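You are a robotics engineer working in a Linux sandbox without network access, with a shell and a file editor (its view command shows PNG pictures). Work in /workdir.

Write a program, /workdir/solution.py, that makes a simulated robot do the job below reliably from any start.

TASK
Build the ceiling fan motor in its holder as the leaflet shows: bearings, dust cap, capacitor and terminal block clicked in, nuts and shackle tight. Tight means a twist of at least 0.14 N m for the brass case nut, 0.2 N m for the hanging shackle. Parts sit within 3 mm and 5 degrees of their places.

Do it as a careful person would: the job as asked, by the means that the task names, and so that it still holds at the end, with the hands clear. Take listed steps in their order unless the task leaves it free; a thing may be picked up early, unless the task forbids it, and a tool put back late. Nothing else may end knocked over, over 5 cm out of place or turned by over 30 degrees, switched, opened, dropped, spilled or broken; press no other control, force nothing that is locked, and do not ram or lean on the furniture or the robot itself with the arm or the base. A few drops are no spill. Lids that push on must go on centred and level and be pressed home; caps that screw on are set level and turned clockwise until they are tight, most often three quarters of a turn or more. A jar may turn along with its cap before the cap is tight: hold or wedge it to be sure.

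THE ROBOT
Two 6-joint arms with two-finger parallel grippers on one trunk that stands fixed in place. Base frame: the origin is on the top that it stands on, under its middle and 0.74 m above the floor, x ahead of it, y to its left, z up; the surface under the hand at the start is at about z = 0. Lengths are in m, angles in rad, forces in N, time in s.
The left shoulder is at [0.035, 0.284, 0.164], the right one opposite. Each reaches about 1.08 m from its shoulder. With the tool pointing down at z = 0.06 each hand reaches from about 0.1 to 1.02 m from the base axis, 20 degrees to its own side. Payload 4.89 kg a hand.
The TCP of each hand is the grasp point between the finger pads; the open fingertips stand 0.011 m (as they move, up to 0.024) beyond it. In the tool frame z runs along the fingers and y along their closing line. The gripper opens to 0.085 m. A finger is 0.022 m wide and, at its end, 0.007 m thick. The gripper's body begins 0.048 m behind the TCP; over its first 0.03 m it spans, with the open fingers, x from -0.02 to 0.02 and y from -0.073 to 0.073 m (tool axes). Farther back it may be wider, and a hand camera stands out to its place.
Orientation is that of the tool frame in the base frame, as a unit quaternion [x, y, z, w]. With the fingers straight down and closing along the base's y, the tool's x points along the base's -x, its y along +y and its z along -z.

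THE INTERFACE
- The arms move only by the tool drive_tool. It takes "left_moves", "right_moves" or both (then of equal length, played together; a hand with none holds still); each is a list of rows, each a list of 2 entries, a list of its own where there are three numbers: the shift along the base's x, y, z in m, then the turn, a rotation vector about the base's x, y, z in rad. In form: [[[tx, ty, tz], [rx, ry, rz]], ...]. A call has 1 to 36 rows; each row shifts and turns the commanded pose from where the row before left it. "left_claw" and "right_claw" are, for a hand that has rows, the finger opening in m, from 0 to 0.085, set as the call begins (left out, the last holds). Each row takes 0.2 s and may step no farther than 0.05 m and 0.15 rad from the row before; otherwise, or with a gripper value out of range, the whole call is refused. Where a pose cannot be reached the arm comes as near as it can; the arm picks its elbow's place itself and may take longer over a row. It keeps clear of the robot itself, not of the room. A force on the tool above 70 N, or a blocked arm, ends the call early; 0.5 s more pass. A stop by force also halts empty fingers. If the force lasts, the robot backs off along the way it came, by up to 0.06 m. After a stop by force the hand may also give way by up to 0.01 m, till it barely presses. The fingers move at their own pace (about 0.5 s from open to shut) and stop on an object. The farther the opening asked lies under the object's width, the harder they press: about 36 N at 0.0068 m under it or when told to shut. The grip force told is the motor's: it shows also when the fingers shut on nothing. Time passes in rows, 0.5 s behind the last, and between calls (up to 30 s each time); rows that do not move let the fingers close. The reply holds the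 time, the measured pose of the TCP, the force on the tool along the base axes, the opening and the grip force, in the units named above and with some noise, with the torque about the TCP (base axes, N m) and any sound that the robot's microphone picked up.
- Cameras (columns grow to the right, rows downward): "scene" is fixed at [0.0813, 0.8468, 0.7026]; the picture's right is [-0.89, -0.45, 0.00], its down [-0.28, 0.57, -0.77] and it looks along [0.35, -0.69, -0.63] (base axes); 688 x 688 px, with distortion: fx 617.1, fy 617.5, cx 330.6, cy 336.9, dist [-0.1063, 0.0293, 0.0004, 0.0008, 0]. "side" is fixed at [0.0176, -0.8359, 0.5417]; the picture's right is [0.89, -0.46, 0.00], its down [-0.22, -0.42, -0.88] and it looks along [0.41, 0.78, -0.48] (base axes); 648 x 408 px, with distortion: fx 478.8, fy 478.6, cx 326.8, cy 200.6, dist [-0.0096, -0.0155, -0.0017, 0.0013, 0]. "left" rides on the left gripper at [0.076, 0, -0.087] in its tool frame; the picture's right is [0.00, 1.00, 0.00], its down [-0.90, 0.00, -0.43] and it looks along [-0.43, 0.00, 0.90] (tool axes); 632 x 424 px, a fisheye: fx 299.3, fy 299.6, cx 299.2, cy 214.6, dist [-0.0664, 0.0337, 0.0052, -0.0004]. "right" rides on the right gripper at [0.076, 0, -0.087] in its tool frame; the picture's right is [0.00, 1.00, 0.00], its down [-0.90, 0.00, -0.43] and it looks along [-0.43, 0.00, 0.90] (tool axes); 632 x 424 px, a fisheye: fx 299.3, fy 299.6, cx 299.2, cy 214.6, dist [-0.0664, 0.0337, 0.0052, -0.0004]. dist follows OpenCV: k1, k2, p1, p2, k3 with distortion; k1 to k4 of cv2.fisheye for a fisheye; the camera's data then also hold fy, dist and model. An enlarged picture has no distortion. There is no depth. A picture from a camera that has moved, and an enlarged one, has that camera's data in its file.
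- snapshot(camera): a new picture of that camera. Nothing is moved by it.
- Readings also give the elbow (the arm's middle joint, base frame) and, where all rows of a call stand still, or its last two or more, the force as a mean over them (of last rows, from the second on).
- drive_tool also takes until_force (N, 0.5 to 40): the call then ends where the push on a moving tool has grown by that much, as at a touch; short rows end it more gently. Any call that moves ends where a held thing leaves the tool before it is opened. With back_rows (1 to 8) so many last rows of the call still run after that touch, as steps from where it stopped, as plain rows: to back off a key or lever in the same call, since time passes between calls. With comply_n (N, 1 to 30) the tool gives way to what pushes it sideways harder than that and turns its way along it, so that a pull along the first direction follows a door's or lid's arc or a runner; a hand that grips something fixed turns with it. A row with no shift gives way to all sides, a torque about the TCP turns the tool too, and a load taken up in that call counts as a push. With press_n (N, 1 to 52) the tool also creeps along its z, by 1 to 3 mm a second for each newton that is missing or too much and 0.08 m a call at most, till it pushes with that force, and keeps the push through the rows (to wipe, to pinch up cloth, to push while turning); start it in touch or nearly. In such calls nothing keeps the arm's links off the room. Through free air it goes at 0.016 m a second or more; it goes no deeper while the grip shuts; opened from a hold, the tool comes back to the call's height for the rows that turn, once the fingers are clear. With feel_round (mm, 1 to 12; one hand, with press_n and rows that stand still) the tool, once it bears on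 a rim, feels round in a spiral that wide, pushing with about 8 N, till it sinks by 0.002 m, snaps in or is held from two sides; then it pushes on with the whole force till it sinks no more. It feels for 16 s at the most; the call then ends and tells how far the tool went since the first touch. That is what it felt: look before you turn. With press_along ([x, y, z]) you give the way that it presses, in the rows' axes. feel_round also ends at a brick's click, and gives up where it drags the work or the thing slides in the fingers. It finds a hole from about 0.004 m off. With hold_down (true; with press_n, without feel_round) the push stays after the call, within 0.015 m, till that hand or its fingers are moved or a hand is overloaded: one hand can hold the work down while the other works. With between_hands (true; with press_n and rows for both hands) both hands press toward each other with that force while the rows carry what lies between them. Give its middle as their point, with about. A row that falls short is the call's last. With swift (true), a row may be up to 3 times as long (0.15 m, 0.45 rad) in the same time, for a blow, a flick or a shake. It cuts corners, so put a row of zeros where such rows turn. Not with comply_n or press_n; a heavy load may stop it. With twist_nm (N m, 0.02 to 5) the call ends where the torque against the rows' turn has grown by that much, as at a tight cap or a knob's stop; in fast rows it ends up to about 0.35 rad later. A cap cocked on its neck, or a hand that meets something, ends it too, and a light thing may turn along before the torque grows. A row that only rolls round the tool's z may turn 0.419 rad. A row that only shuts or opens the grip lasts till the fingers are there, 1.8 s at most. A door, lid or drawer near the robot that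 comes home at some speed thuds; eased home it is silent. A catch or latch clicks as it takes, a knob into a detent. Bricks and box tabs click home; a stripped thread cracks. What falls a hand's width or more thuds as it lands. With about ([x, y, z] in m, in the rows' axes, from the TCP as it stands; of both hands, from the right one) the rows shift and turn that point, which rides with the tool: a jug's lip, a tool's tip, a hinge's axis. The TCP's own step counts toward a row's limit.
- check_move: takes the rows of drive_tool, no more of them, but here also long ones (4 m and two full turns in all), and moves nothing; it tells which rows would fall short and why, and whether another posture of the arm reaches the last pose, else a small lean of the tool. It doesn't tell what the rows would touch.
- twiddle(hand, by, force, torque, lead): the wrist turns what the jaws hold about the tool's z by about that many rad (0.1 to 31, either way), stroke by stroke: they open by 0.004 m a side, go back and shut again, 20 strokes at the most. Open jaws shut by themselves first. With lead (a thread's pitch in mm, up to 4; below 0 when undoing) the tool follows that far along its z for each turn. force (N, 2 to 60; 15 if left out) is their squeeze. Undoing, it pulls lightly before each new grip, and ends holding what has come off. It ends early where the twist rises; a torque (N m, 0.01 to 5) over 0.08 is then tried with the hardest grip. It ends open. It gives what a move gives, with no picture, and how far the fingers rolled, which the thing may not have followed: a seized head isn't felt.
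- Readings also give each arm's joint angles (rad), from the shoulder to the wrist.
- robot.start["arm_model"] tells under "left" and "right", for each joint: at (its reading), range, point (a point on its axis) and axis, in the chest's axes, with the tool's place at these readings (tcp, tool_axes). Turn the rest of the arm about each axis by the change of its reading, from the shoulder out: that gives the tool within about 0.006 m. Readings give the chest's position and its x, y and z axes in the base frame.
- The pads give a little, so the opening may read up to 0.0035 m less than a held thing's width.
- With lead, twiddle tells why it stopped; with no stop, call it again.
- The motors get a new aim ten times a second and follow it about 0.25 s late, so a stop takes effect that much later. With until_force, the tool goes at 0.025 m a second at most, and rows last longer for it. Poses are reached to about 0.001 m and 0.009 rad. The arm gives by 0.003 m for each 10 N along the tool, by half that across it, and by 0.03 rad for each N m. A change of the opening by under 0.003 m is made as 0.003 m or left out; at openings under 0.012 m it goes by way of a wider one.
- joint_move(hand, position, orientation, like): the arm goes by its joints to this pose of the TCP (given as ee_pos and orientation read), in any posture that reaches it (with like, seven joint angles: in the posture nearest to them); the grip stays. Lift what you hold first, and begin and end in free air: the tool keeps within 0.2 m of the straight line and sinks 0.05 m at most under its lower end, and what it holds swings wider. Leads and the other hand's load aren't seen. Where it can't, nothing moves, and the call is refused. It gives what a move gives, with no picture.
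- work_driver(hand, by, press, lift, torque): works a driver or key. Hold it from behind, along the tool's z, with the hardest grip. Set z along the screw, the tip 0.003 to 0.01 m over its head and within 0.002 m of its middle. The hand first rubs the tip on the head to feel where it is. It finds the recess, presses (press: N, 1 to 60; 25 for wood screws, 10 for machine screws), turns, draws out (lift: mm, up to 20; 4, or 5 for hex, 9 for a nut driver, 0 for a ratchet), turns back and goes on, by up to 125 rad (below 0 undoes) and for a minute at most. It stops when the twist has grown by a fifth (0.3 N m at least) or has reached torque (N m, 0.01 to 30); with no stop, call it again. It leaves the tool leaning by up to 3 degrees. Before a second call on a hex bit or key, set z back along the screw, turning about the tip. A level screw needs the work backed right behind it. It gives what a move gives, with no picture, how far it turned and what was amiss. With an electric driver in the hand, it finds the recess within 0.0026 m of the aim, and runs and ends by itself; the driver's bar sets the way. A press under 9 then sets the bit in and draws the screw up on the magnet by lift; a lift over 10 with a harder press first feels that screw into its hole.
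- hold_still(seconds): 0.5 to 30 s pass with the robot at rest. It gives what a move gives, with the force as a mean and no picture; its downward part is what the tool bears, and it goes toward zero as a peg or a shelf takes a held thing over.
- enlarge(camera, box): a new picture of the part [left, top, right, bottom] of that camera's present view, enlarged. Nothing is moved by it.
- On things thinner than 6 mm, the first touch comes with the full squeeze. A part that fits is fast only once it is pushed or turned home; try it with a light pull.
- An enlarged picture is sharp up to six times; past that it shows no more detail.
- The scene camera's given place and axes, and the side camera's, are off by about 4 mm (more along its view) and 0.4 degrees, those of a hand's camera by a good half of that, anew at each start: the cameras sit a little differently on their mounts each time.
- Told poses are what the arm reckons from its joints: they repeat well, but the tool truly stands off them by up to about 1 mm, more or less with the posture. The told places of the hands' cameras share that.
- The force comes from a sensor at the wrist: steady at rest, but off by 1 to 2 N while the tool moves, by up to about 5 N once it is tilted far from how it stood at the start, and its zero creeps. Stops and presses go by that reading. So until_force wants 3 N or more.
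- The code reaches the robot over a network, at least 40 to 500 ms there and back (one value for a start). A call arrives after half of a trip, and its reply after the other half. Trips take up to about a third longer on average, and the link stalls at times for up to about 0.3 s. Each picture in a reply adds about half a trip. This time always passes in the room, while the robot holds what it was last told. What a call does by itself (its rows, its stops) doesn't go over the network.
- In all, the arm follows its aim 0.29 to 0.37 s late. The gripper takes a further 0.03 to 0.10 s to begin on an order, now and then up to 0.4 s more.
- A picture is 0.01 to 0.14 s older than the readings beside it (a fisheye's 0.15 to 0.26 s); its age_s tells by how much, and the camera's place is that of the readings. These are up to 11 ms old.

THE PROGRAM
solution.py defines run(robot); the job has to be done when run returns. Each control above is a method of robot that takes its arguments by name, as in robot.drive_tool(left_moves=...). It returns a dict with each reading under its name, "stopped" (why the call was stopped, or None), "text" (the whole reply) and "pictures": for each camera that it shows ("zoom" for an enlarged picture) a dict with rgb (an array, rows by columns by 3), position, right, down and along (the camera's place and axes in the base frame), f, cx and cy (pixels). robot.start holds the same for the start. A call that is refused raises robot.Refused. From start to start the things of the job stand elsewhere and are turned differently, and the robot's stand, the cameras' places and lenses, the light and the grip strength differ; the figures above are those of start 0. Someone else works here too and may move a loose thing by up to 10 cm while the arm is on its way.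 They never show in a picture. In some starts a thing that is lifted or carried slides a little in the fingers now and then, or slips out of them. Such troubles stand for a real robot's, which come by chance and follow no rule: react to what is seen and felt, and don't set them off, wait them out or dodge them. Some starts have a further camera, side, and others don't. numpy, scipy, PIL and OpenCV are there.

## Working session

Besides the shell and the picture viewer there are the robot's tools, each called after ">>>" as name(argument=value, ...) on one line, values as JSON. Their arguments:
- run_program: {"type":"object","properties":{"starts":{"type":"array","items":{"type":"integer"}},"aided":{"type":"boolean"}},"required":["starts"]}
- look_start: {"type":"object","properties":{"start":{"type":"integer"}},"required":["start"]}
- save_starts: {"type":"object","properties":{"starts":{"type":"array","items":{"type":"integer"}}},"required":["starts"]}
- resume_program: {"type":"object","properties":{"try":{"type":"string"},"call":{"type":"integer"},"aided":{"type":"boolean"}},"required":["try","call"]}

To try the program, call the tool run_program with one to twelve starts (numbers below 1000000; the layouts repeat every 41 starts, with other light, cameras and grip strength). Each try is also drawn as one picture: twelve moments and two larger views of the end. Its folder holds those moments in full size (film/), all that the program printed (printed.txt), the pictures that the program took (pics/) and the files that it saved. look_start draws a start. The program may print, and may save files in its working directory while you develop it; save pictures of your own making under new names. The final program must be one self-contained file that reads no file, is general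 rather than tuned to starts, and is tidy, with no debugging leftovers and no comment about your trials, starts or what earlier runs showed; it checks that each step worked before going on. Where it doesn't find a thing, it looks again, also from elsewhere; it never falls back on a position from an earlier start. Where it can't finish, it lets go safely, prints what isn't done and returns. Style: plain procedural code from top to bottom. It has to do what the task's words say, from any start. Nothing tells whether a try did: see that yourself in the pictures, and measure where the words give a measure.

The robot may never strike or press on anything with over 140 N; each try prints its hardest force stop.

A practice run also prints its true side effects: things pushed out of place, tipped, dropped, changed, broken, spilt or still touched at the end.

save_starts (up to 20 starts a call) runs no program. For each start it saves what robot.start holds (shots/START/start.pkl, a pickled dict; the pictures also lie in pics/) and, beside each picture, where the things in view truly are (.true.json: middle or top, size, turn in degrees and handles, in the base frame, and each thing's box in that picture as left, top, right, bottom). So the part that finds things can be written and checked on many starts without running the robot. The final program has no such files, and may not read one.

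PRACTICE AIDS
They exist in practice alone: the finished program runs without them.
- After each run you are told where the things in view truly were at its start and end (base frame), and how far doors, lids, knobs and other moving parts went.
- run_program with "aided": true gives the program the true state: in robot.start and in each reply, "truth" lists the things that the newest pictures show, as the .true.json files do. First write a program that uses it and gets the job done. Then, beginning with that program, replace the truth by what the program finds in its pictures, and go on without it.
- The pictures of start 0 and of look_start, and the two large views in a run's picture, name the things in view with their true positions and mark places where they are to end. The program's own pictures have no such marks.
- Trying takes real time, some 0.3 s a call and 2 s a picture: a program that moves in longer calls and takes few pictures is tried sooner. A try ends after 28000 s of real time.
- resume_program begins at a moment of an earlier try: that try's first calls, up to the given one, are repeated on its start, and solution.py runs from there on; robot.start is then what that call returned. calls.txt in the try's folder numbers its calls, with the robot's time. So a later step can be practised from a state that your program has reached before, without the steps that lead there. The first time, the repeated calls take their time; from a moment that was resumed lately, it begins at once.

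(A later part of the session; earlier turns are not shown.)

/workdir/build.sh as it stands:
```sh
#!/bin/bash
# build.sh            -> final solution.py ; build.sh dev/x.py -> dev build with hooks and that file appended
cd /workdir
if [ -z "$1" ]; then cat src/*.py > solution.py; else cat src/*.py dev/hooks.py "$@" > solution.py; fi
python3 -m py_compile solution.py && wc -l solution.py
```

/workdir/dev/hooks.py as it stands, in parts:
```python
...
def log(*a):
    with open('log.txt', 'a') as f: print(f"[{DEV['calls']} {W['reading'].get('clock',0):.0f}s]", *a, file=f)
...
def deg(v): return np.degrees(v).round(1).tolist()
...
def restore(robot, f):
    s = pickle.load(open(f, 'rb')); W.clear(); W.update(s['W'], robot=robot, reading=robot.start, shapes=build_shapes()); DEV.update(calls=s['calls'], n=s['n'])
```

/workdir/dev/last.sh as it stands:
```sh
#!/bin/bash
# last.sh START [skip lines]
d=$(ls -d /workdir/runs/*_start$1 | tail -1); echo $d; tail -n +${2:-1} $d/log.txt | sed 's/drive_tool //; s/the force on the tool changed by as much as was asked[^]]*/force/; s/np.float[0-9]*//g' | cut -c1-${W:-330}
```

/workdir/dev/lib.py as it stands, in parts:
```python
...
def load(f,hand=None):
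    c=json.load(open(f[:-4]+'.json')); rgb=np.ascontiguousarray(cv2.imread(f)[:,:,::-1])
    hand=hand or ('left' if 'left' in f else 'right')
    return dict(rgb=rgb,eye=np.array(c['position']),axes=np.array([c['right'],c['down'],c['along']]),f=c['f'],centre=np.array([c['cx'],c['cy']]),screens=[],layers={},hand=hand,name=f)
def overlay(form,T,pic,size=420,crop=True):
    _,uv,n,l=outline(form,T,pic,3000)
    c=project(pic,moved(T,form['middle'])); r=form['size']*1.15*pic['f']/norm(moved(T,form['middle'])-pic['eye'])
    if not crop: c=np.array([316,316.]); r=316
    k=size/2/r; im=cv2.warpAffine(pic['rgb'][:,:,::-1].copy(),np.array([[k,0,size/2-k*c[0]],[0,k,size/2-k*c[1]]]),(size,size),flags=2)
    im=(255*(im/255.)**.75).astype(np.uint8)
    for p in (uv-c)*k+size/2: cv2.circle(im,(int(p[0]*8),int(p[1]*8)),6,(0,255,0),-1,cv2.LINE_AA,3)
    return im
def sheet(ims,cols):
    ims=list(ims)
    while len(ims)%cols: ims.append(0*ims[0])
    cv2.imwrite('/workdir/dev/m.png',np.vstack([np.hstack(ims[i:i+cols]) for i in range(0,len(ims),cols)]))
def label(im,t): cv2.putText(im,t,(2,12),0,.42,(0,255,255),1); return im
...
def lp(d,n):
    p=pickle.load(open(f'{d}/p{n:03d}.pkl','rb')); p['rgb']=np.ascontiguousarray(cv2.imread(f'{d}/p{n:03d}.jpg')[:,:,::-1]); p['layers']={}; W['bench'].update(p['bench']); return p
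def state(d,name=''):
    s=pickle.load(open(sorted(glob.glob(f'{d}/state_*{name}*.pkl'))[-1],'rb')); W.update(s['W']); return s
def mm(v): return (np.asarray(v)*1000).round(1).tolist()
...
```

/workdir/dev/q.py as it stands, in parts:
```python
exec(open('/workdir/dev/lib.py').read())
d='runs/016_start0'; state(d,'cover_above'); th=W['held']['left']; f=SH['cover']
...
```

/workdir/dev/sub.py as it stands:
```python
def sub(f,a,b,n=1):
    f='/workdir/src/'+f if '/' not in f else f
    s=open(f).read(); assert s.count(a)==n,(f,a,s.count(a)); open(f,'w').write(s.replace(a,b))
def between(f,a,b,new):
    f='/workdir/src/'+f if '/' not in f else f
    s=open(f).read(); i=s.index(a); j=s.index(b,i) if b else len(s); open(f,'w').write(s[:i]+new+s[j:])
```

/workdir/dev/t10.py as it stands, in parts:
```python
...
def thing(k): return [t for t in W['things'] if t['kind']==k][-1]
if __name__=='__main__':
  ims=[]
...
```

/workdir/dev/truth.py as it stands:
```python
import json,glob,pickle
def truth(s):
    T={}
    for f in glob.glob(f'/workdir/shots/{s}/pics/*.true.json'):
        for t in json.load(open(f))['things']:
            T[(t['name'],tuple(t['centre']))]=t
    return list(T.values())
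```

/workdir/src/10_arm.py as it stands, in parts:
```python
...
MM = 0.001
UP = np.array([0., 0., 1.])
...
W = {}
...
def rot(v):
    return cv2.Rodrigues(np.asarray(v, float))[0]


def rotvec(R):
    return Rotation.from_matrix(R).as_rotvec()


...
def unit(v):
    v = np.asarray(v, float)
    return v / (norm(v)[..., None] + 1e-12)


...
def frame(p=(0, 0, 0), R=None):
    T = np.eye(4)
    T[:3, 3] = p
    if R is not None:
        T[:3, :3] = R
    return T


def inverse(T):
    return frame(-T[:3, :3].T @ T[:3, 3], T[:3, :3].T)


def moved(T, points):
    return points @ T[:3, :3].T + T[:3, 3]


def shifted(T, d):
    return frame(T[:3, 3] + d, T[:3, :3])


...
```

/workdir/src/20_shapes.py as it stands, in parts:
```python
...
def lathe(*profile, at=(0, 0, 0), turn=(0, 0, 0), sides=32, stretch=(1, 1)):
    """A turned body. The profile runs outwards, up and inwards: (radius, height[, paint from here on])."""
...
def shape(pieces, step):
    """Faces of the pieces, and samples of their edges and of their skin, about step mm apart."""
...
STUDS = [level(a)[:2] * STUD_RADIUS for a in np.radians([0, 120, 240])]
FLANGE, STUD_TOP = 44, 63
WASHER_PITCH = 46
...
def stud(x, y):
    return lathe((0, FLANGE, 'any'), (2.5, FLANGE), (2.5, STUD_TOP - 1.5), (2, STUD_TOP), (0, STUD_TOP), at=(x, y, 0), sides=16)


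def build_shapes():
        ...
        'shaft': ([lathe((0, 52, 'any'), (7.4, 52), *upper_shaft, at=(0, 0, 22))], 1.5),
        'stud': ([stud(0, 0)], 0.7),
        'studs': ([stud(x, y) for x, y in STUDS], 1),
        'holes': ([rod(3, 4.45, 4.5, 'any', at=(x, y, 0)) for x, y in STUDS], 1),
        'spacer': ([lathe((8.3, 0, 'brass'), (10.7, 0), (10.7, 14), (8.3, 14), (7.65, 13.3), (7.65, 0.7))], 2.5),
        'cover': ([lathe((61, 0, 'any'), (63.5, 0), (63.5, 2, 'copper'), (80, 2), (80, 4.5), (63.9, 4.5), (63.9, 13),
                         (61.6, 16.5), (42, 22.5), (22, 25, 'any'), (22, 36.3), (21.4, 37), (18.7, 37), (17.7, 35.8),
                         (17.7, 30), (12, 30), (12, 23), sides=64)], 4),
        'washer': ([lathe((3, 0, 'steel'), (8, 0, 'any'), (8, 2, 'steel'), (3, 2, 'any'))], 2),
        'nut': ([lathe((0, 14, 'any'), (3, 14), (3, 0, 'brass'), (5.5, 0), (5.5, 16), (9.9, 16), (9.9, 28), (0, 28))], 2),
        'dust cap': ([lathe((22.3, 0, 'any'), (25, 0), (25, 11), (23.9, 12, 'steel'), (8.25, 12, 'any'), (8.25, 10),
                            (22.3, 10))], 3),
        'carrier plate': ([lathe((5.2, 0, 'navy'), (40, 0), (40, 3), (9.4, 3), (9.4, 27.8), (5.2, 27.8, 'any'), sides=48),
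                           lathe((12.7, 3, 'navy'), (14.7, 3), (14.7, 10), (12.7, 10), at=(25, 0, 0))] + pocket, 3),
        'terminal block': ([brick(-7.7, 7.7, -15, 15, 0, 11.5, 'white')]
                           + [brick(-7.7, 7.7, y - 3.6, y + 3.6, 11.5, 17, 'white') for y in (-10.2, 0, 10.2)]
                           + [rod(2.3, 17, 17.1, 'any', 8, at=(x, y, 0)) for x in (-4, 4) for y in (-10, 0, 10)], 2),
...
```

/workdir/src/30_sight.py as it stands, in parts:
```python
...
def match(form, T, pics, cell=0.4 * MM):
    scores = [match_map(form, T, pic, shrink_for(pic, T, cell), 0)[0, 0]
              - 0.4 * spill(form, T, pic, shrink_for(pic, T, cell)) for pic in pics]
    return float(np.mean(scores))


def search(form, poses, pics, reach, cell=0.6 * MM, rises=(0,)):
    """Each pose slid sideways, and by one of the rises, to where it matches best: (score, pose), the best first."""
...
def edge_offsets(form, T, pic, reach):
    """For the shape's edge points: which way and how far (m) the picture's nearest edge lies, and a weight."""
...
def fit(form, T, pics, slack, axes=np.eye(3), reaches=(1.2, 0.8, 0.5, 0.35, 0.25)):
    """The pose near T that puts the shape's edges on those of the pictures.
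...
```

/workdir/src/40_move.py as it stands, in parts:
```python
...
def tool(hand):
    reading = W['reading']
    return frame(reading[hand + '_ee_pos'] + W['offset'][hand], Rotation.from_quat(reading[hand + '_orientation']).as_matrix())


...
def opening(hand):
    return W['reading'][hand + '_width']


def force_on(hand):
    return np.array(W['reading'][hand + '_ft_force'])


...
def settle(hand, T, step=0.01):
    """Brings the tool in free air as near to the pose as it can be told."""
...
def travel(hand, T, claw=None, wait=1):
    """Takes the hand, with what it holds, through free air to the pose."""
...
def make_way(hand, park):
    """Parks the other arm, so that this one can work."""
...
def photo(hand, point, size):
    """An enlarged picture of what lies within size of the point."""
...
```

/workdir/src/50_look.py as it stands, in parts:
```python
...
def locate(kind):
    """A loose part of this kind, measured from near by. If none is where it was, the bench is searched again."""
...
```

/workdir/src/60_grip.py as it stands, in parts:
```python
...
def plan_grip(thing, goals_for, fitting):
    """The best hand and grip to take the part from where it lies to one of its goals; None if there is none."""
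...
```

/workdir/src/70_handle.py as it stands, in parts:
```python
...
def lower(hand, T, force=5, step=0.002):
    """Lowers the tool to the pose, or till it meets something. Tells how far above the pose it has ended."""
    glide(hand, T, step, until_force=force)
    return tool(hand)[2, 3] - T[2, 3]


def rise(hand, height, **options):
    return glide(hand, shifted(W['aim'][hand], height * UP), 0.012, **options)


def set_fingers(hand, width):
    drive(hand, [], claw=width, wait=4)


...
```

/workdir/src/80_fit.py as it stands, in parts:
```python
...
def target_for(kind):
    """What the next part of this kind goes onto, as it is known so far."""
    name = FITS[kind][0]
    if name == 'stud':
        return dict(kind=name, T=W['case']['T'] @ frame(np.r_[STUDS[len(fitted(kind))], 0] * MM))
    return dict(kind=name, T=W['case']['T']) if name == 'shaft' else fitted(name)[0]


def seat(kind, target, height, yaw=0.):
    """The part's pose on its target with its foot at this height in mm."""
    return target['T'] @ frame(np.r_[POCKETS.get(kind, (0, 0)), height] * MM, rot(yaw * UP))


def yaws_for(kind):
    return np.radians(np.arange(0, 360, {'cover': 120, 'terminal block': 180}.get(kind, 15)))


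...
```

View /workdir/dev/m.png

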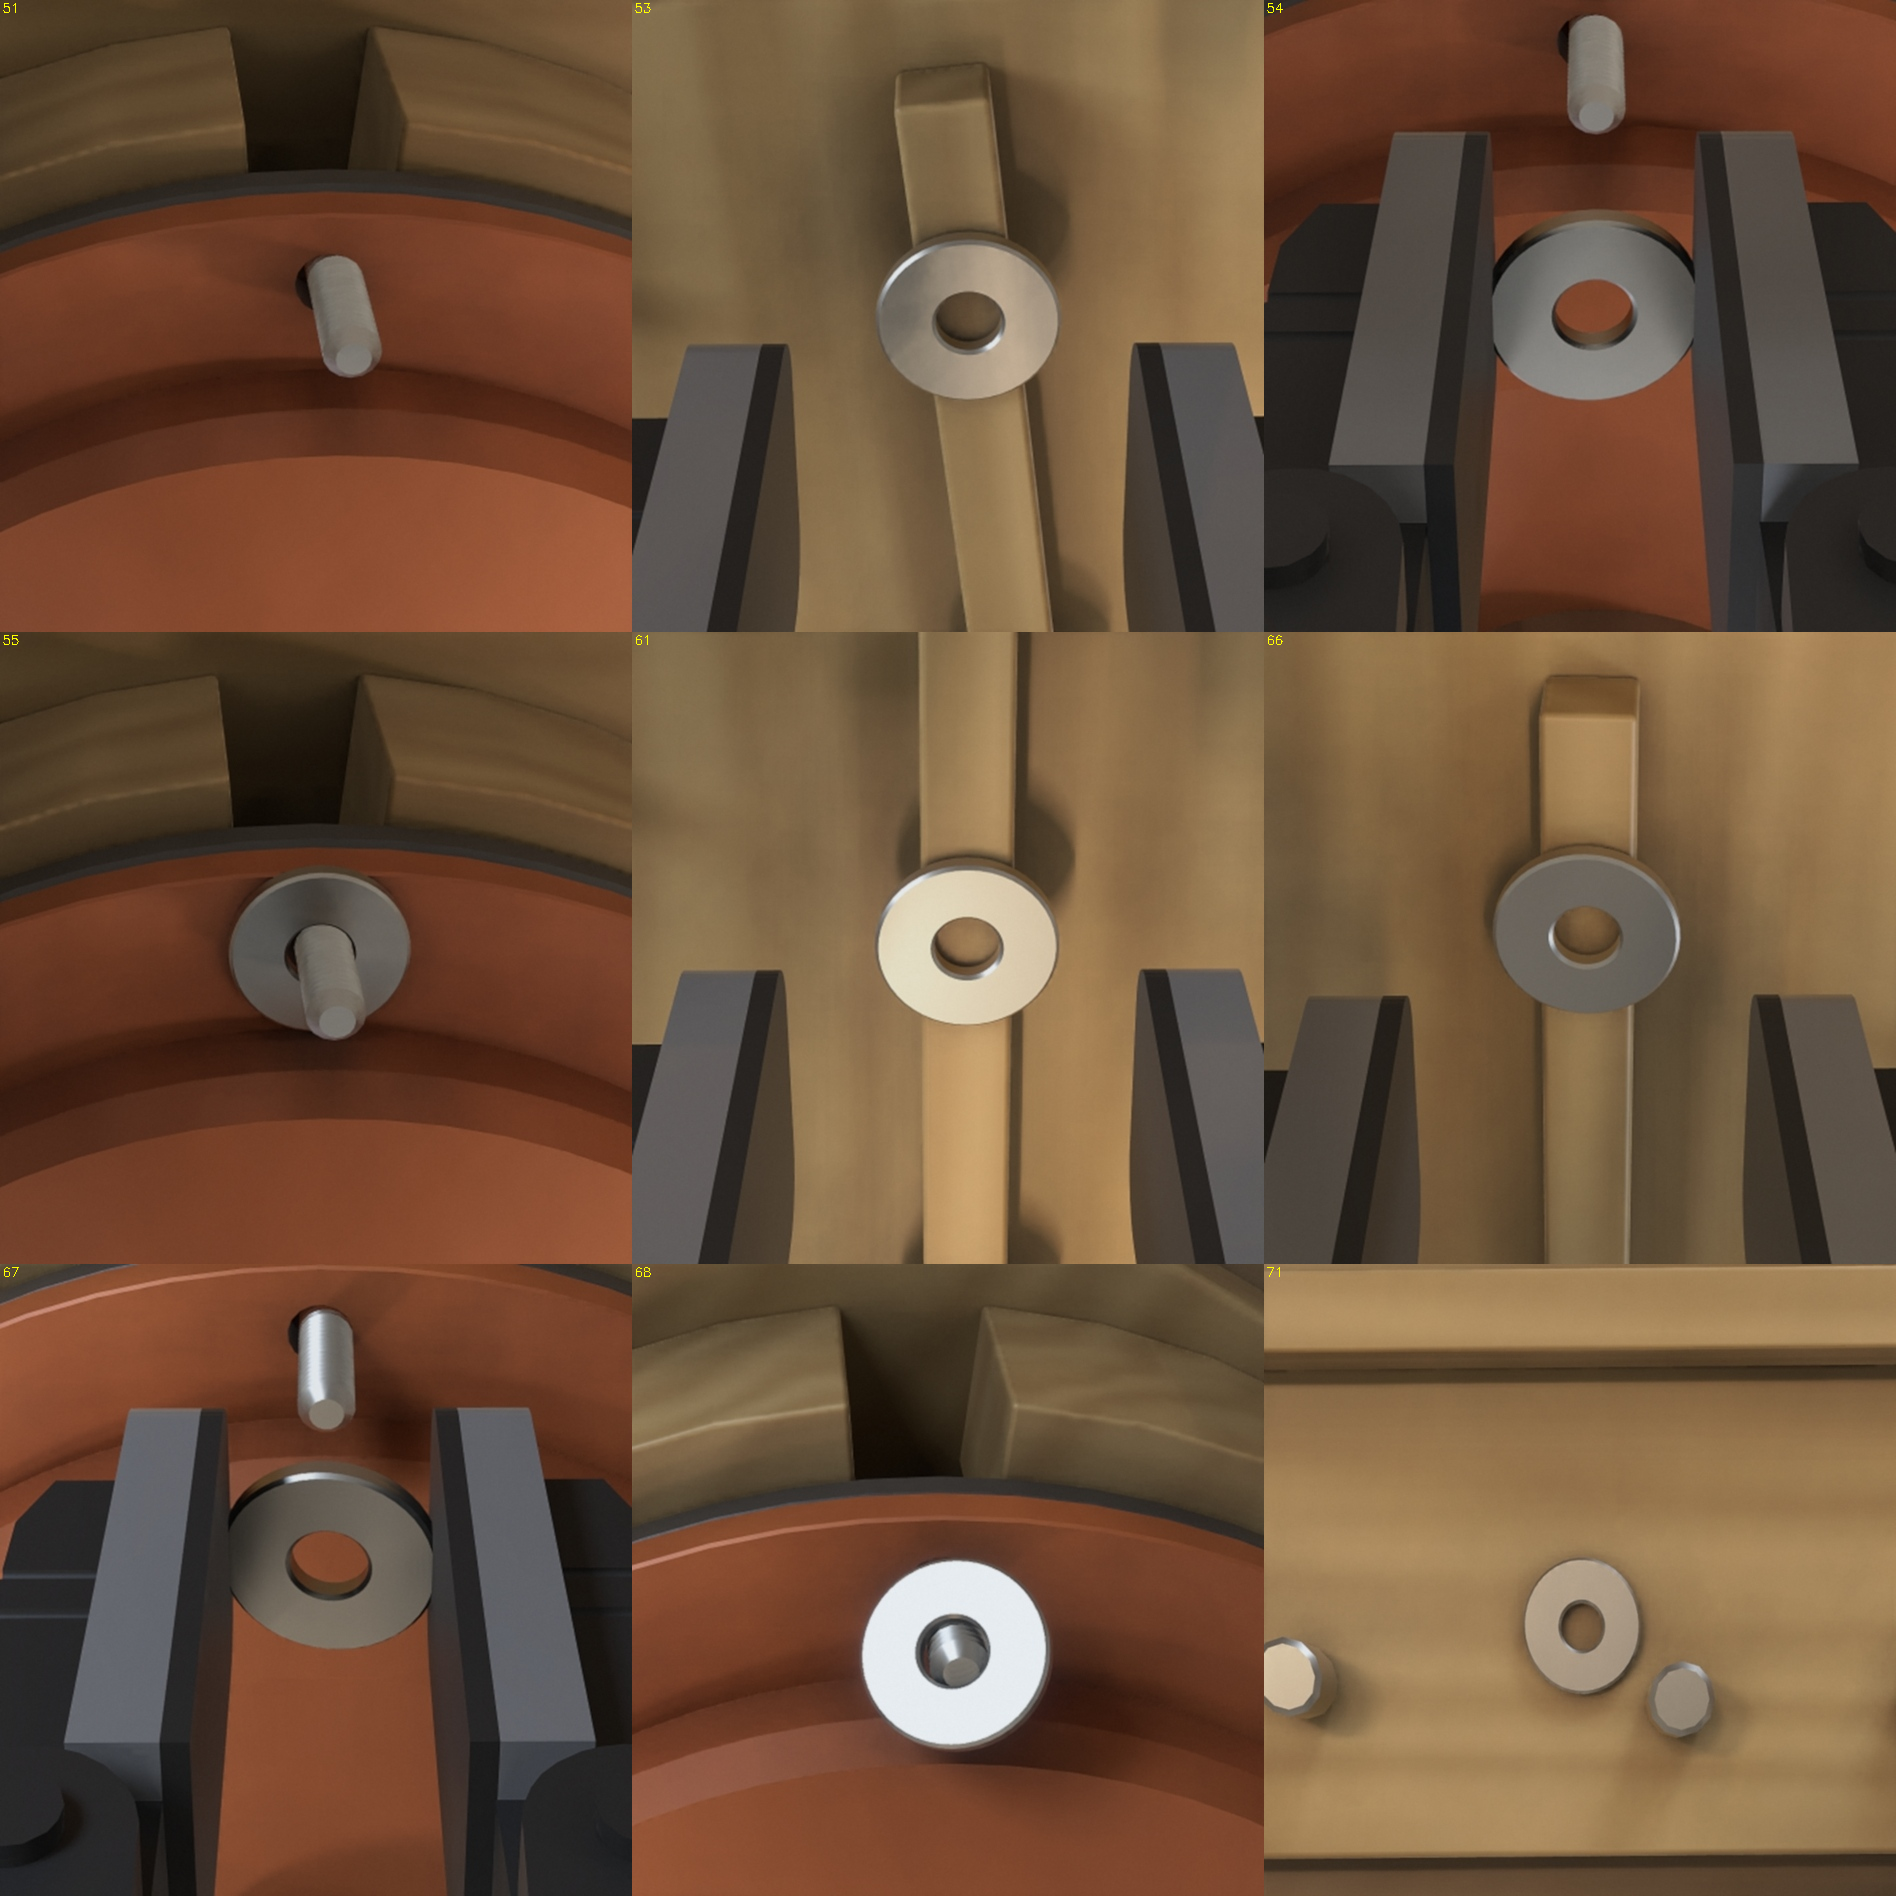

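```bash
cd /workdir && cat > dev/t14.py <<'E'
exec(open('/workdir/dev/lib.py').read())
def tune(make,x,groups,slack,step=1,rounds=((.4,(-1,-.5,.5,1)),(.25,(-.4,-.2,.2,.4)),(.15,(-.2,-.1,.1,.2)),(.12,(-.1,-.05,.05,.1)))):
    """groups: [(T, pics)]"""
    x=dict(x); Ts=[T for T,_ in groups]
    def cost(x,sg):
        f=shape(make(**x),step); s=0
        for (_,ps),T in zip(groups,Ts):
            for p in ps:
                _,_,o,w=edge_offsets(f,T,p,sg); s+=(w*np.exp(-.5*(o/sg)**2)).sum()
        return s/sum(len(g[1]) for g in groups)
    for sg,ds in rounds:
      for _ in range(2):
        f=shape(make(**x),step); Ts=[fit(f,T,ps,slack,reaches=(.8,.5,.35,.25,.2)) for (_,ps),T in zip(groups,Ts)]
        for k in x: x[k]+=max((cost({**x,k:x[k]+d},sg*MM),-abs(d),d) for d in (0,)+ds)[2]
    print({k:round(v,2) for k,v in x.items()},round(cost(x,sg*MM),2),[mm(T[:3,3]) for T in Ts])
    return shape(make(**x),step),Ts
if __name__=='__main__':
    d='runs/018_start0'; state(d,'washer'); C=frame([.3656,.0304,0])
    gs=[(C@frame(np.r_[STUDS[i],0]*MM),[lp(d,n),lp(d,n+1)]) for i,n in ((0,51),(1,59),(1,64))]
    gs[0][1].append(lp(d,54)); gs[2][1].append(lp(d,67))
    mk=lambda r,t,h,b:[lathe((0,b,'any'),(r,b),(r,63-h,'grey'),(t,63,'any'),(0,63),sides=16)]
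    gs=[(search(shape(mk(2.5,1.5,3,48.5),1),[T],ps,.003,.3*MM,np.arange(-2,4)*MM)[0][1],ps) for T,ps in gs]
    f,Ts=tune(mk,dict(r=2.5,t=1.5,h=3,b=48.5),gs,(1,1,1,.01,.01,.01),.7)
    ims=[overlay(f,T,p,310) for T,(_,ps) in zip(Ts,gs) for p in ps]
    ws=[(frame([x,y,.020]),[lp(d,n),lp(d,n+1),lp(d,k)]) for x,y,n,k in ((.4381,-.2583,49,53),(.4377,-.3046,57,61),(.4378,-.3505,62,66))]
    f,Ts=tune(lambda a,b,c,e,h:[lathe((a,.3,'any'),(b,0),(c,0),(e,.3),(e,h-.3),(c,h,'steel'),(b,h,'any'),(a,h-.3))],dict(a=3,b=3.3,c=7.7,e=8,h=2),ws,(1,1,1,.01,.01,.01))
    ims+=[overlay(f,T,p,310) for T,(_,ps) in zip(Ts,ws) for p in ps]
    sheet(ims,6)
E
python3 dev/t14.py
```

```text
{'r': 2.5, 't': 1.5, 'h': 1.45, 'b': 48.15} 0.65 [[440.4, 29.6, 1.9], [330.5, 93.3, 0.8], [330.4, 93.4, 1.1]]
{'a': 3.2, 'b': 3.15, 'c': 7.7, 'e': 7.75, 'h': 2.2} 0.63 [[438.1, -258.5, 20.2], [437.9, -304.5, 20.5], [437.9, -350.4, 19.9]]
```

View /workdir/dev/m.png

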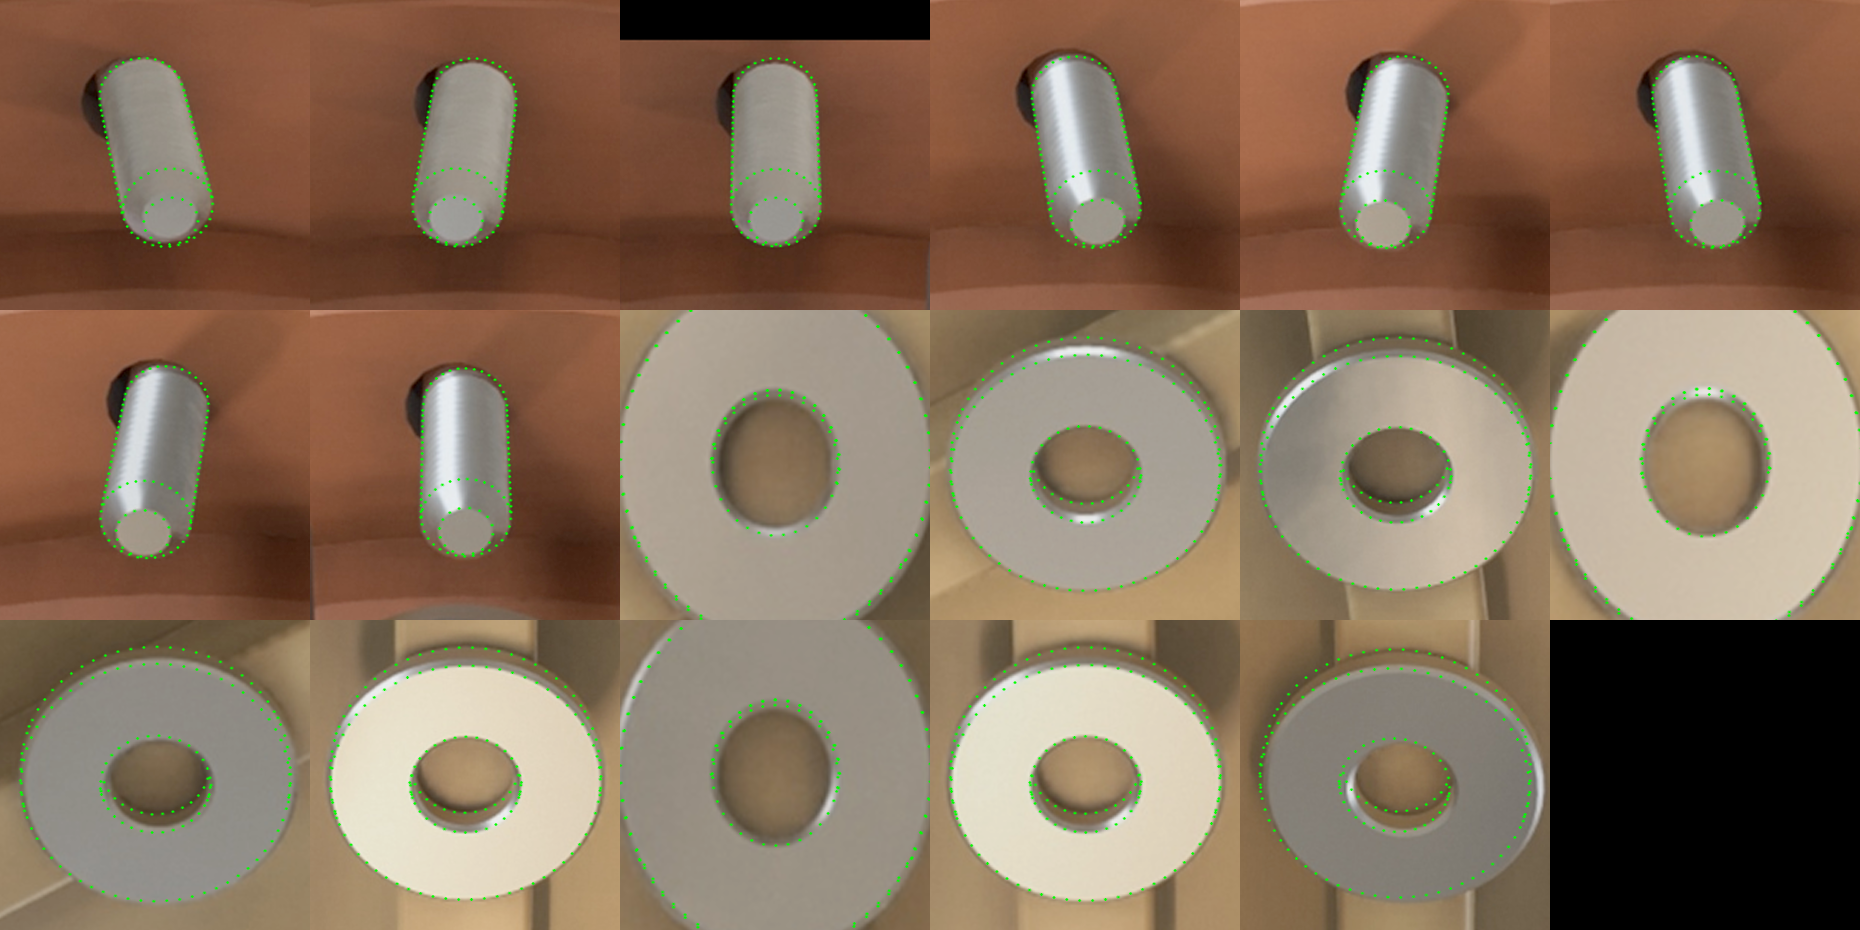

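```bash
cd /workdir && python3 - <<'E'
exec(open('dev/sub.py').read())
sub('20_shapes.py',"(2.5, STUD_TOP - 1.5), (2, STUD_TOP), (0, STUD_TOP), at=(x, y, 0), sides=16)","(2.5, STUD_TOP - 1.6), (1.5, STUD_TOP), (0, STUD_TOP), at=(x, y, 0), sides=16)")
sub('20_shapes.py',"FLANGE, STUD_TOP = 44, 63","FLANGE, STUD_TOP = 44, 64")
sub('20_shapes.py',"[lathe((3, 0, 'steel'), (8, 0, 'any'), (8, 2, 'steel'), (3, 2, 'any'))], 2)","[lathe((3.2, 0, 'steel'), (7.7, 0, 'any'), (8, 0.3), (8, 1.7), (7.7, 2, 'steel'), (3.2, 2, 'any'), (2.9, 1.7),\n                          (2.9, 0.3))], 1.5)")
E
cat > dev/e10.py <<'E'
def inhand(hand, T, tag):
    form = W['shapes']['washer']; p = photo(hand, T[:3, 3], 0.02)
    ray = unit(T[:3, 3] - p['eye']); y = tool(hand)[:3, 1]
    S = search(form, [T], [p], 0.004, 0.3 * MM)[0][1]
    F = fit(form, S, [p], (1, 1, 0.01, .1, .1, .1), reaches=(.7, .5, .35, .25))
    log(tag, p['name'], round(match(form, F, [p]), 2), 'world', mm((F[:3, 3] - T[:3, 3]) @ tool(hand)[:3, :3]), 'in tool', mm(moved(inverse(tool(hand)), F[:3, 3])), 'tool', mm(tool(hand)[:3, 3]), 'w', mm(opening(hand)), force_on(hand))
    return F
def run(robot):
    try:
        restore(robot, '/workdir/runs/018_start0/state_0195_cover.pkl')
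        target = target_for('washer'); goals = [(0, seat('washer', target, 54, yaw)) for yaw in yaws_for('washer')]
        for i in range(3):
            thing = locate('washer'); plan = plan_grip(thing, lambda h, g: goals, True); hand = plan['hand']; G = plan['G']
            log('G', mm(inverse(G)[:3, 3]), deg(rotvec(G[:3, :3])), mm(plan['T'][:3, 3]), plan['T'][2, 2])
            T = plan['T']; make_way(hand, plan['park'])
            travel(hand, shifted(T @ G, 0.03 * UP), claw=0.024, wait=2)
            T = inhand(hand, T, 'hover')
            lower(hand, shifted(T @ G, 0.008 * UP), 6, 0.004); lower(hand, T @ G); settle(hand, T @ G)
            for widths in ((0,), (0.0175, 0.0135), (0.012,)):
                T = inhand(hand, T, 'before')
                for w in widths: set_fingers(hand, w)
                T = inhand(hand, T, f'shut {widths}')
                grip = inverse(tool(hand)) @ T; P = tool(hand)
                rise(hand, 0.03, wait=2); inhand(hand, tool(hand) @ grip, 'lifted')
                rise(hand, -0.03, wait=2); set_fingers(hand, 0.024)
            rise(hand, 0.04); thing['loose'] = False
    except Exception:
        log(traceback.format_exc())
E
./build.sh dev/common.py dev/e10.py
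```

```text
1779 solution.py
```

>>> resume_program(try="runs/018_start0", call=195)

```text
start 0: the program ran to its end; ended at 664 s after 97 calls; force stops 0; side effects: none; picture: runs/019_start0/film.png
truly, at the start (base frame, m): bright rotor ring middle [0.621, 0.421, 0.01], turned 5.0 degrees; rewound stator middle [0.441, -0.148, 0.082], turned -69.0 degrees; brass spacer middle [0.227, -0.244, 0.007], turned -83.0 degrees; small copper-brown cover middle [0.44, 0.23, 0.019], turned -90.0 degrees; case washer middle [0.438, -0.259, 0.021], turned -90.0 degrees; case washer middle [0.438, -0.305, 0.021], turned -90.0 degrees; case washer middle [0.438, -0.351, 0.021], turned -90.0 degrees; blue carrier plate middle [0.204, 0.397, 0.014], turned -13.0 degrees; black rubber sleeve middle [0.301, -0.342, 0.014], turned -51.0 degrees; copper-brown canopy middle [0.176, 0.147, 0.034], turned 104.0 degrees; red-sealed bearing middle [0.184, -0.294, 0.005], turned 33.0 degrees; brass case nut middle [0.214, 0.016, 0.01], turned 49.0 degrees; brass case nut middle [0.238, -0.057, 0.01], turned 30.0 degrees; brass case nut middle [0.23, -0.382, 0.01], turned 114.0 degrees; blue-sealed bearing middle [0.261, -0.148, 0.006], turned -2.0 degrees; steel dust cap middle [0.548, -0.386, 0.006], turned 168.0 degrees
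truly, at the end (base frame, m): bright rotor ring middle [0.366, 0.03, 0.044], turned -103.0 degrees; rewound stator middle [0.366, 0.03, 0.099], turned 18.0 degrees; brass spacer middle [0.366, 0.03, 0.067], turned -171.0 degrees; small copper-brown cover middle [0.366, 0.03, 0.063], turned -90.0 degrees; case washer middle [0.425, -0.261, 0.021], turned -95.0 degrees; case washer middle [0.427, -0.307, 0.021], turned -95.0 degrees; case washer middle [0.437, -0.351, 0.019], turned -76.0 degrees; blue carrier plate middle [0.204, 0.397, 0.014], turned -13.0 degrees; black rubber sleeve middle [0.301, -0.342, 0.014], turned -51.0 degrees; copper-brown canopy middle [0.176, 0.147, 0.034], turned 104.0 degrees; brass case nut middle [0.214, 0.016, 0.01], turned 49.0 degrees; brass case nut middle [0.238, -0.057, 0.01], turned 30.0 degrees; brass case nut middle [0.23, -0.382, 0.01], turned 114.0 degrees; blue-sealed bearing middle [0.261, -0.148, 0.006], turned -2.0 degrees; steel dust cap middle [0.548, -0.386, 0.006], turned 168.0 degrees; white can capacitor middle [0.239, 0.27, 0.013], turned 159.0 degrees
```

```bash
cd /workdir && W=230 dev/last.sh 0
```

```text
/workdir/runs/019_start0
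[200 517s] G [-4.0, -0.0, 22.5] [-127.3, -127.3, -0.0] [438.3, -258.4, 20.0] 0.9999999999802732
[202 522s] hover p051 0.8 world [-0.3, -0.5, -0.0] in tool [-5.1, -0.1, 52.1] tool [437.7, -253.8, 72.1] w 23.8 [-0.1  0.7  0.6]
[206 528s] before p052 0.82 world [-0.1, 0.4, 0.0] in tool [-3.8, 0.3, 22.4] tool [437.7, -255.1, 42.4] w 23.8 [0.2 0.4 0.2]
[208 531s] shut (0,) p053 0.82 world [-0.2, -0.8, -0.0] in tool [-3.9, -0.4, 22.4] tool [437.7, -255.1, 42.4] w 16.0 [-0.2  0.2  0.1]
[210 534s] lifted p054 0.71 world [0.3, -0.0, 0.0] in tool [-3.6, -0.4, 22.4] tool [437.3, -255.3, 72.5] w 16.0 [-0.2  0.3 -0.2]
[213 538s] before p055 0.82 world [0.0, -0.2, -0.0] in tool [-3.8, -0.1, 22.5] tool [437.2, -255.2, 42.5] w 24.2 [-0.3  0.6  0.4]
[216 543s] shut (0.0175, 0.0135) p056 0.79 world [-0.0, -0.0, -0.0] in tool [-3.8, -0.2, 22.5] tool [437.2, -255.2, 42.5] w 16.0 [-0.5  0.3  0.3]
[218 545s] lifted p057 0.69 world [0.1, -0.4, -0.0] in tool [-3.7, -0.6, 22.5] tool [437.7, -255.2, 72.1] w 16.0 [-0.3  0.3  0.1]
[221 550s] before p058 0.85 world [-0.0, -0.3, -0.0] in tool [-3.8, -0.5, 22.3] tool [437.3, -255.2, 42.3] w 24.2 [-0.2  0.7  0.2]
[223 553s] shut (0.012,) p059 0.8 world [0.0, -0.1, -0.0] in tool [-3.8, -0.5, 22.3] tool [437.3, -255.2, 42.3] w 16.0 [-0.1  0.8  0.3]
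[225 555s] lifted p060 0.62 world [-0.1, -0.0, 0.0] in tool [-3.9, -0.6, 22.3] tool [437.9, -254.8, 72.2] w 16.0 [-0.2  0.6 -0.1]
[232 567s] G [-4.0, -0.0, 22.5] [142.8, -109.6, 0.0] [438.0, -304.4, 20.0] 0.9999999999949057
[234 576s] hover p063 0.66 world [-0.1, 0.3, 0.0] in tool [-5.1, 0.3, 51.8] tool [438.7, -309.4, 71.8] w 24.6 [-0.5  0.6  0.1]
[238 582s] before p064 0.55 world [-0.1, 0.1, 0.0] in tool [-4.2, 0.3, 22.1] tool [438.2, -308.4, 42.1] w 24.6 [-0.4  0.3 -0.2]
[240 585s] shut (0,) p065 0.47 world [-0.5, 0.5, 0.0] in tool [-4.7, 0.7, 22.0] tool [438.2, -308.4, 42.0] w 16.0 [-0.4  0.6 -0.1]
[242 588s] lifted p066 0.36 world [0.3, -0.2, -0.0] in tool [-4.3, 0.5, 22.0] tool [437.9, -308.1, 72.6] w 16.0 [-0.2  0.4 -0.3]
[245 592s] before p067 0.53 world [0.1, 0.0, -0.0] in tool [-4.4, 0.8, 22.4] tool [438.3, -308.3, 42.4] w 23.8 [-0.1  0.8  0. ]
[248 597s] shut (0.0175, 0.0135) p068 0.52 world [0.1, -0.0, -0.0] in tool [-4.3, 0.7, 22.4] tool [438.3, -308.2, 42.4] w 15.6 [-0.1  0.4  0.4]
[250 600s] lifted p069 0.39 world [0.3, 0.1, -0.0] in tool [-4.0, 0.8, 22.4] tool [438.3, -308.2, 72.4] w 15.6 [-0.2  0.6 -0.3]
[253 605s] before p070 0.62 world [-0.2, 0.1, 0.0] in tool [-4.5, 0.9, 22.5] tool [438.4, -308.2, 42.5] w 24.2 [-0.2  0.5  0. ]
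[255 607s] shut (0.012,) p071 0.47 world [-0.1, 0.0, 0.0] in tool [-4.6, 0.9, 22.6] tool [438.4, -308.2, 42.6] w 15.6 [-0.3  0.6  0.3]
[257 610s] lifted p072 0.35 world [0.6, -0.4, -0.0] in tool [-4.0, 0.5, 22.6] tool [438.0, -307.9, 72.6] w 15.6 [-0.5  0.3 -0.5]
[264 621s] G [-4.0, -0.0, 22.5] [142.8, -109.6, 0.0] [437.9, -350.4, 20.0] 0.9999999999977993
[266 624s] hover p075 0.56 world [-0.2, 0.2, -0.0] in tool [-4.1, 0.0, 52.7] tool [438.1, -354.3, 72.7] w 24.2 [0.  0.2 0.4]
[270 630s] before p076 0.63 world [-0.5, 0.1, 0.0] in tool [-4.4, 0.3, 22.9] tool [438.3, -354.1, 42.9] w 24.2 [-0.2  0.8  0.2]
[272 633s] shut (0,) p077 -0.01 world [-2.0, -3.3, 0.0] in tool [-6.4, -3.0, 22.8] tool [438.3, -354.1, 42.8] w 2.0 [-0.4  0.5  0.5]
[274 636s] lifted p078 0.14 world [-3.0, -4.1, 0.0] in tool [-9.4, -7.1, 22.8] tool [437.7, -354.4, 73.2] w 2.0 [-0.2  0.7 -0.2]
[277 640s] before p079 0.05 world [-3.3, -2.1, 0.0] in tool [-10.2, -5.9, 23.4] tool [437.6, -354.6, 43.4] w 24.2 [-0.3  0.4  0.5]
[280 645s] shut (0.0175, 0.0135) p080 0.0 world [0.2, 0.1, -0.0] in tool [-9.9, -5.8, 23.4] tool [437.6, -354.6, 43.4] w 14.0 [-0.3  0.4  0.5]
[282 647s] lifted p081 0.02 world [-1.0, 1.4, -0.0] in tool [-10.9, -4.4, 23.4] tool [437.7, -354.4, 73.0] w 14.0 [-0.2  0.2  0.2]
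[285 652s] before p082 0.04 world [0.2, 0.2, -0.0] in tool [-9.7, -5.3, 23.5] tool [437.9, -354.5, 43.5] w 24.2 [-0.6  0.5  0.1]
[287 655s] shut (0.012,) p083 -0.01 world [4.0, 0.1, -0.0] in tool [-5.7, -5.3, 23.5] tool [437.9, -354.5, 43.5] w 12.1 [-0.5  0.5  0.1]
[289 657s] lifted p084 -0.04 world [2.0, 4.2, -0.0] in tool [-3.8, -1.1, 23.5] tool [437.8, -354.4, 72.6] w 12.1 [-0.2  0.7 -0.5]
```

```bash
cd /workdir && python3 - <<'E'
exec(open('dev/lib.py').read())
d='runs/019_start0'
ims=[label(cv2.resize(np.ascontiguousarray(lp(d,n)['rgb'][:,:,::-1]),(420,420)),str(n)) for n in (52,53,55,61,64,65,66,73,76,77,78,80)]
sheet(ims,4)
E
```

```text
(no output)
```

View /workdir/dev/m.png

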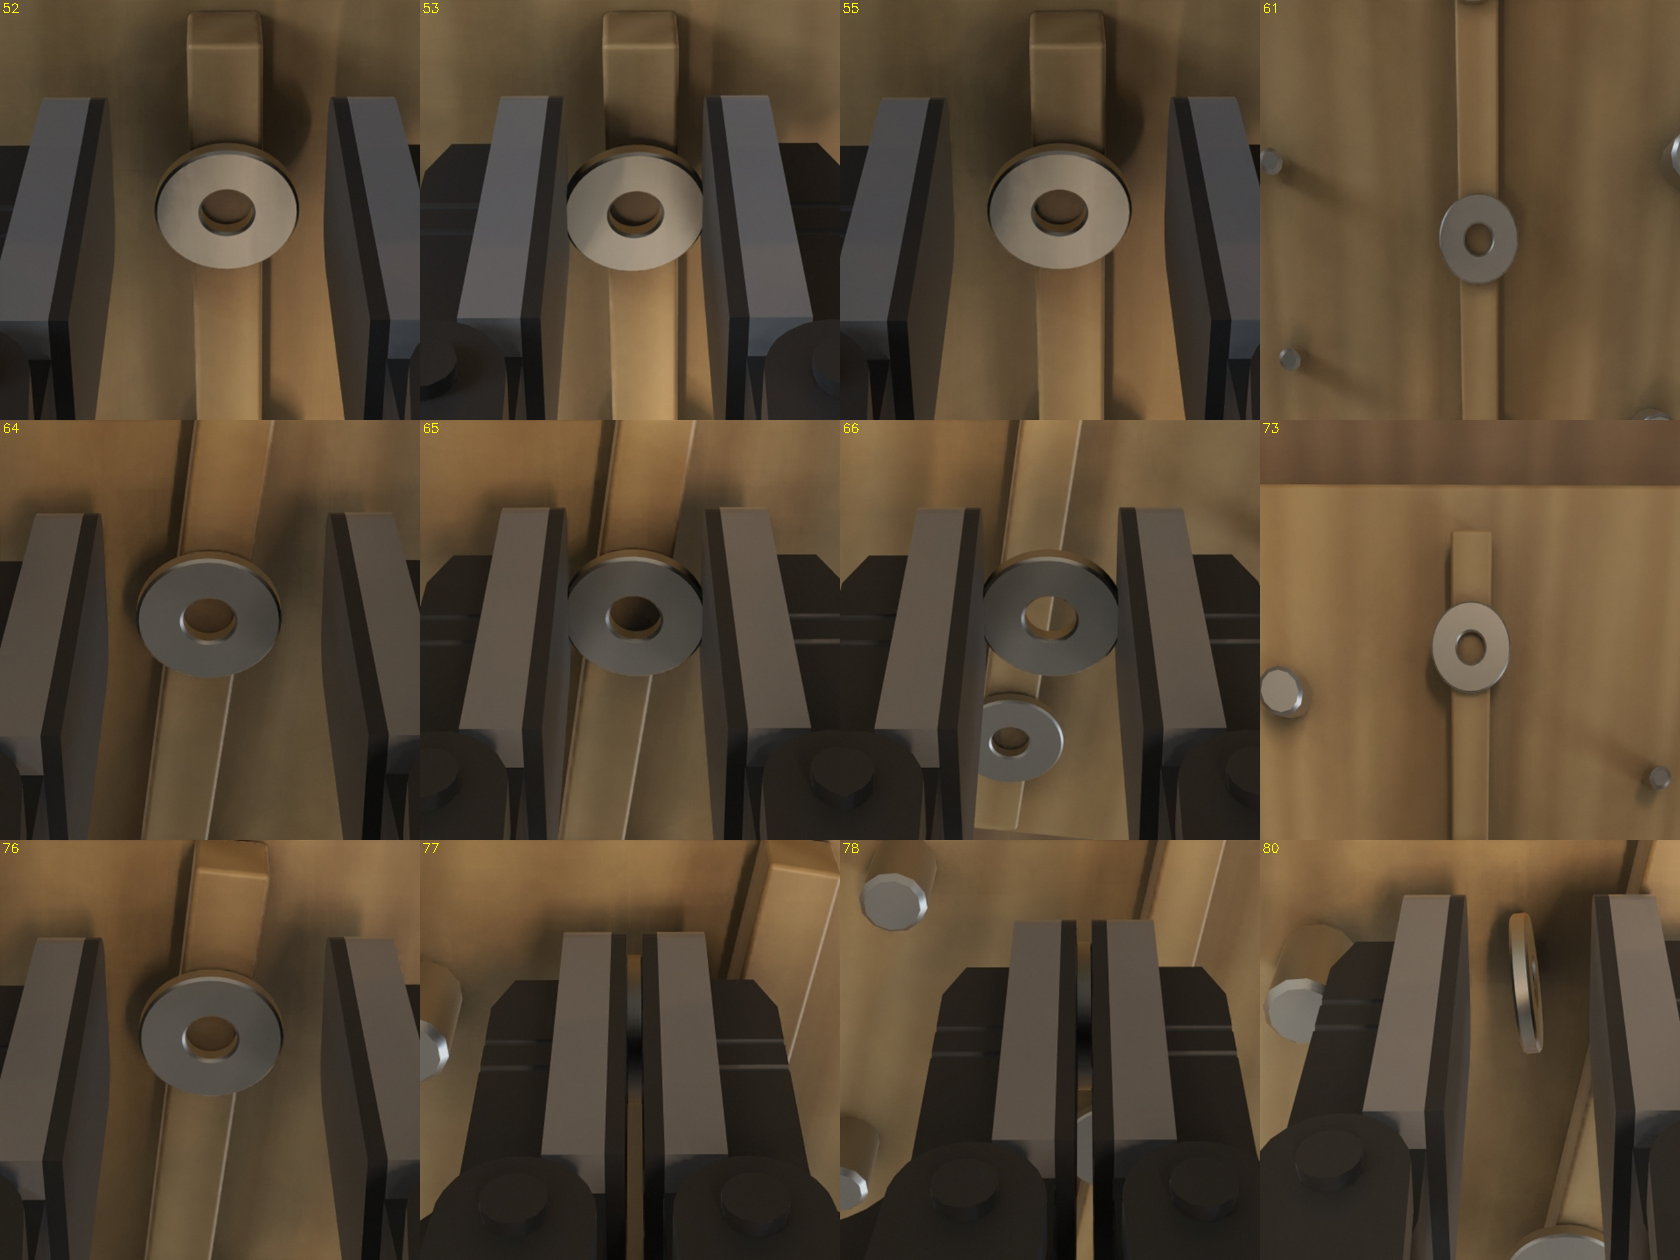

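```bash
cd /workdir && python3 - <<'E'
exec(open('dev/lib.py').read())
form=SH['washer']
for d,n in (('018',54),('018',67),('016',54),('016',59),('019',54),('019',66)):
    p=lp(f'runs/{d}_start0',n); T=p['tool']@frame([-.004,0,.0225],rot([np.pi,0,0]))
    S=search(form,[T],[p],.004,.3*MM)[0][1]
    F=fit(form,S,[p],(1,1,.01,.1,.1,.1),reaches=(.7,.5,.35,.25))
    H=fit(form,F,[p],(3,3,3,.1,.1,.1),reaches=(.5,.35,.25,.2,.2))
    print(d,n,round(match(form,F,[p]),2),mm(moved(inverse(p['tool']),F[:3,3])),mm(moved(inverse(p['tool']),H[:3,3])), mm(moved(inverse(p['tool']),p['eye'])))
for f in sorted(glob.glob('runs/018_start0/state*washer_above*')):
    s=pickle.load(open(f,'rb')); print(mm(s['W']['held']['right']['grip'][:3,3]), deg(s['W']['held']['right']['grip'][:3,2]))
E
```

```text
018 54 0.82 [-6.0, -0.6, 22.5] [-6.4, -0.6, 23.1] [73.6, -0.6, -86.4]
018 67 0.69 [-2.1, -0.0, 22.5] [-2.9, -0.0, 23.5] [75.7, -0.2, -87.1]
016 54 0.86 [-5.4, -0.4, 22.5] [-5.6, -0.4, 22.9] [74.0, -0.3, -87.0]
016 59 0.76 [-3.3, -0.4, 22.5] [-2.9, -0.4, 21.9] [75.6, -0.4, -86.8]
019 54 0.71 [-3.7, -0.5, 22.5] [-4.4, -0.5, 23.4] [75.3, -0.7, -86.4]
019 66 0.36 [-4.7, 0.5, 22.5] [-4.2, 0.4, 21.9] [73.9, 0.8, -86.7]
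[-4.8, -0.5, 20.8] [0.0, -0.0, -57.3]
[-2.5, -0.3, 23.0] [-0.0, -0.0, -57.3]
```

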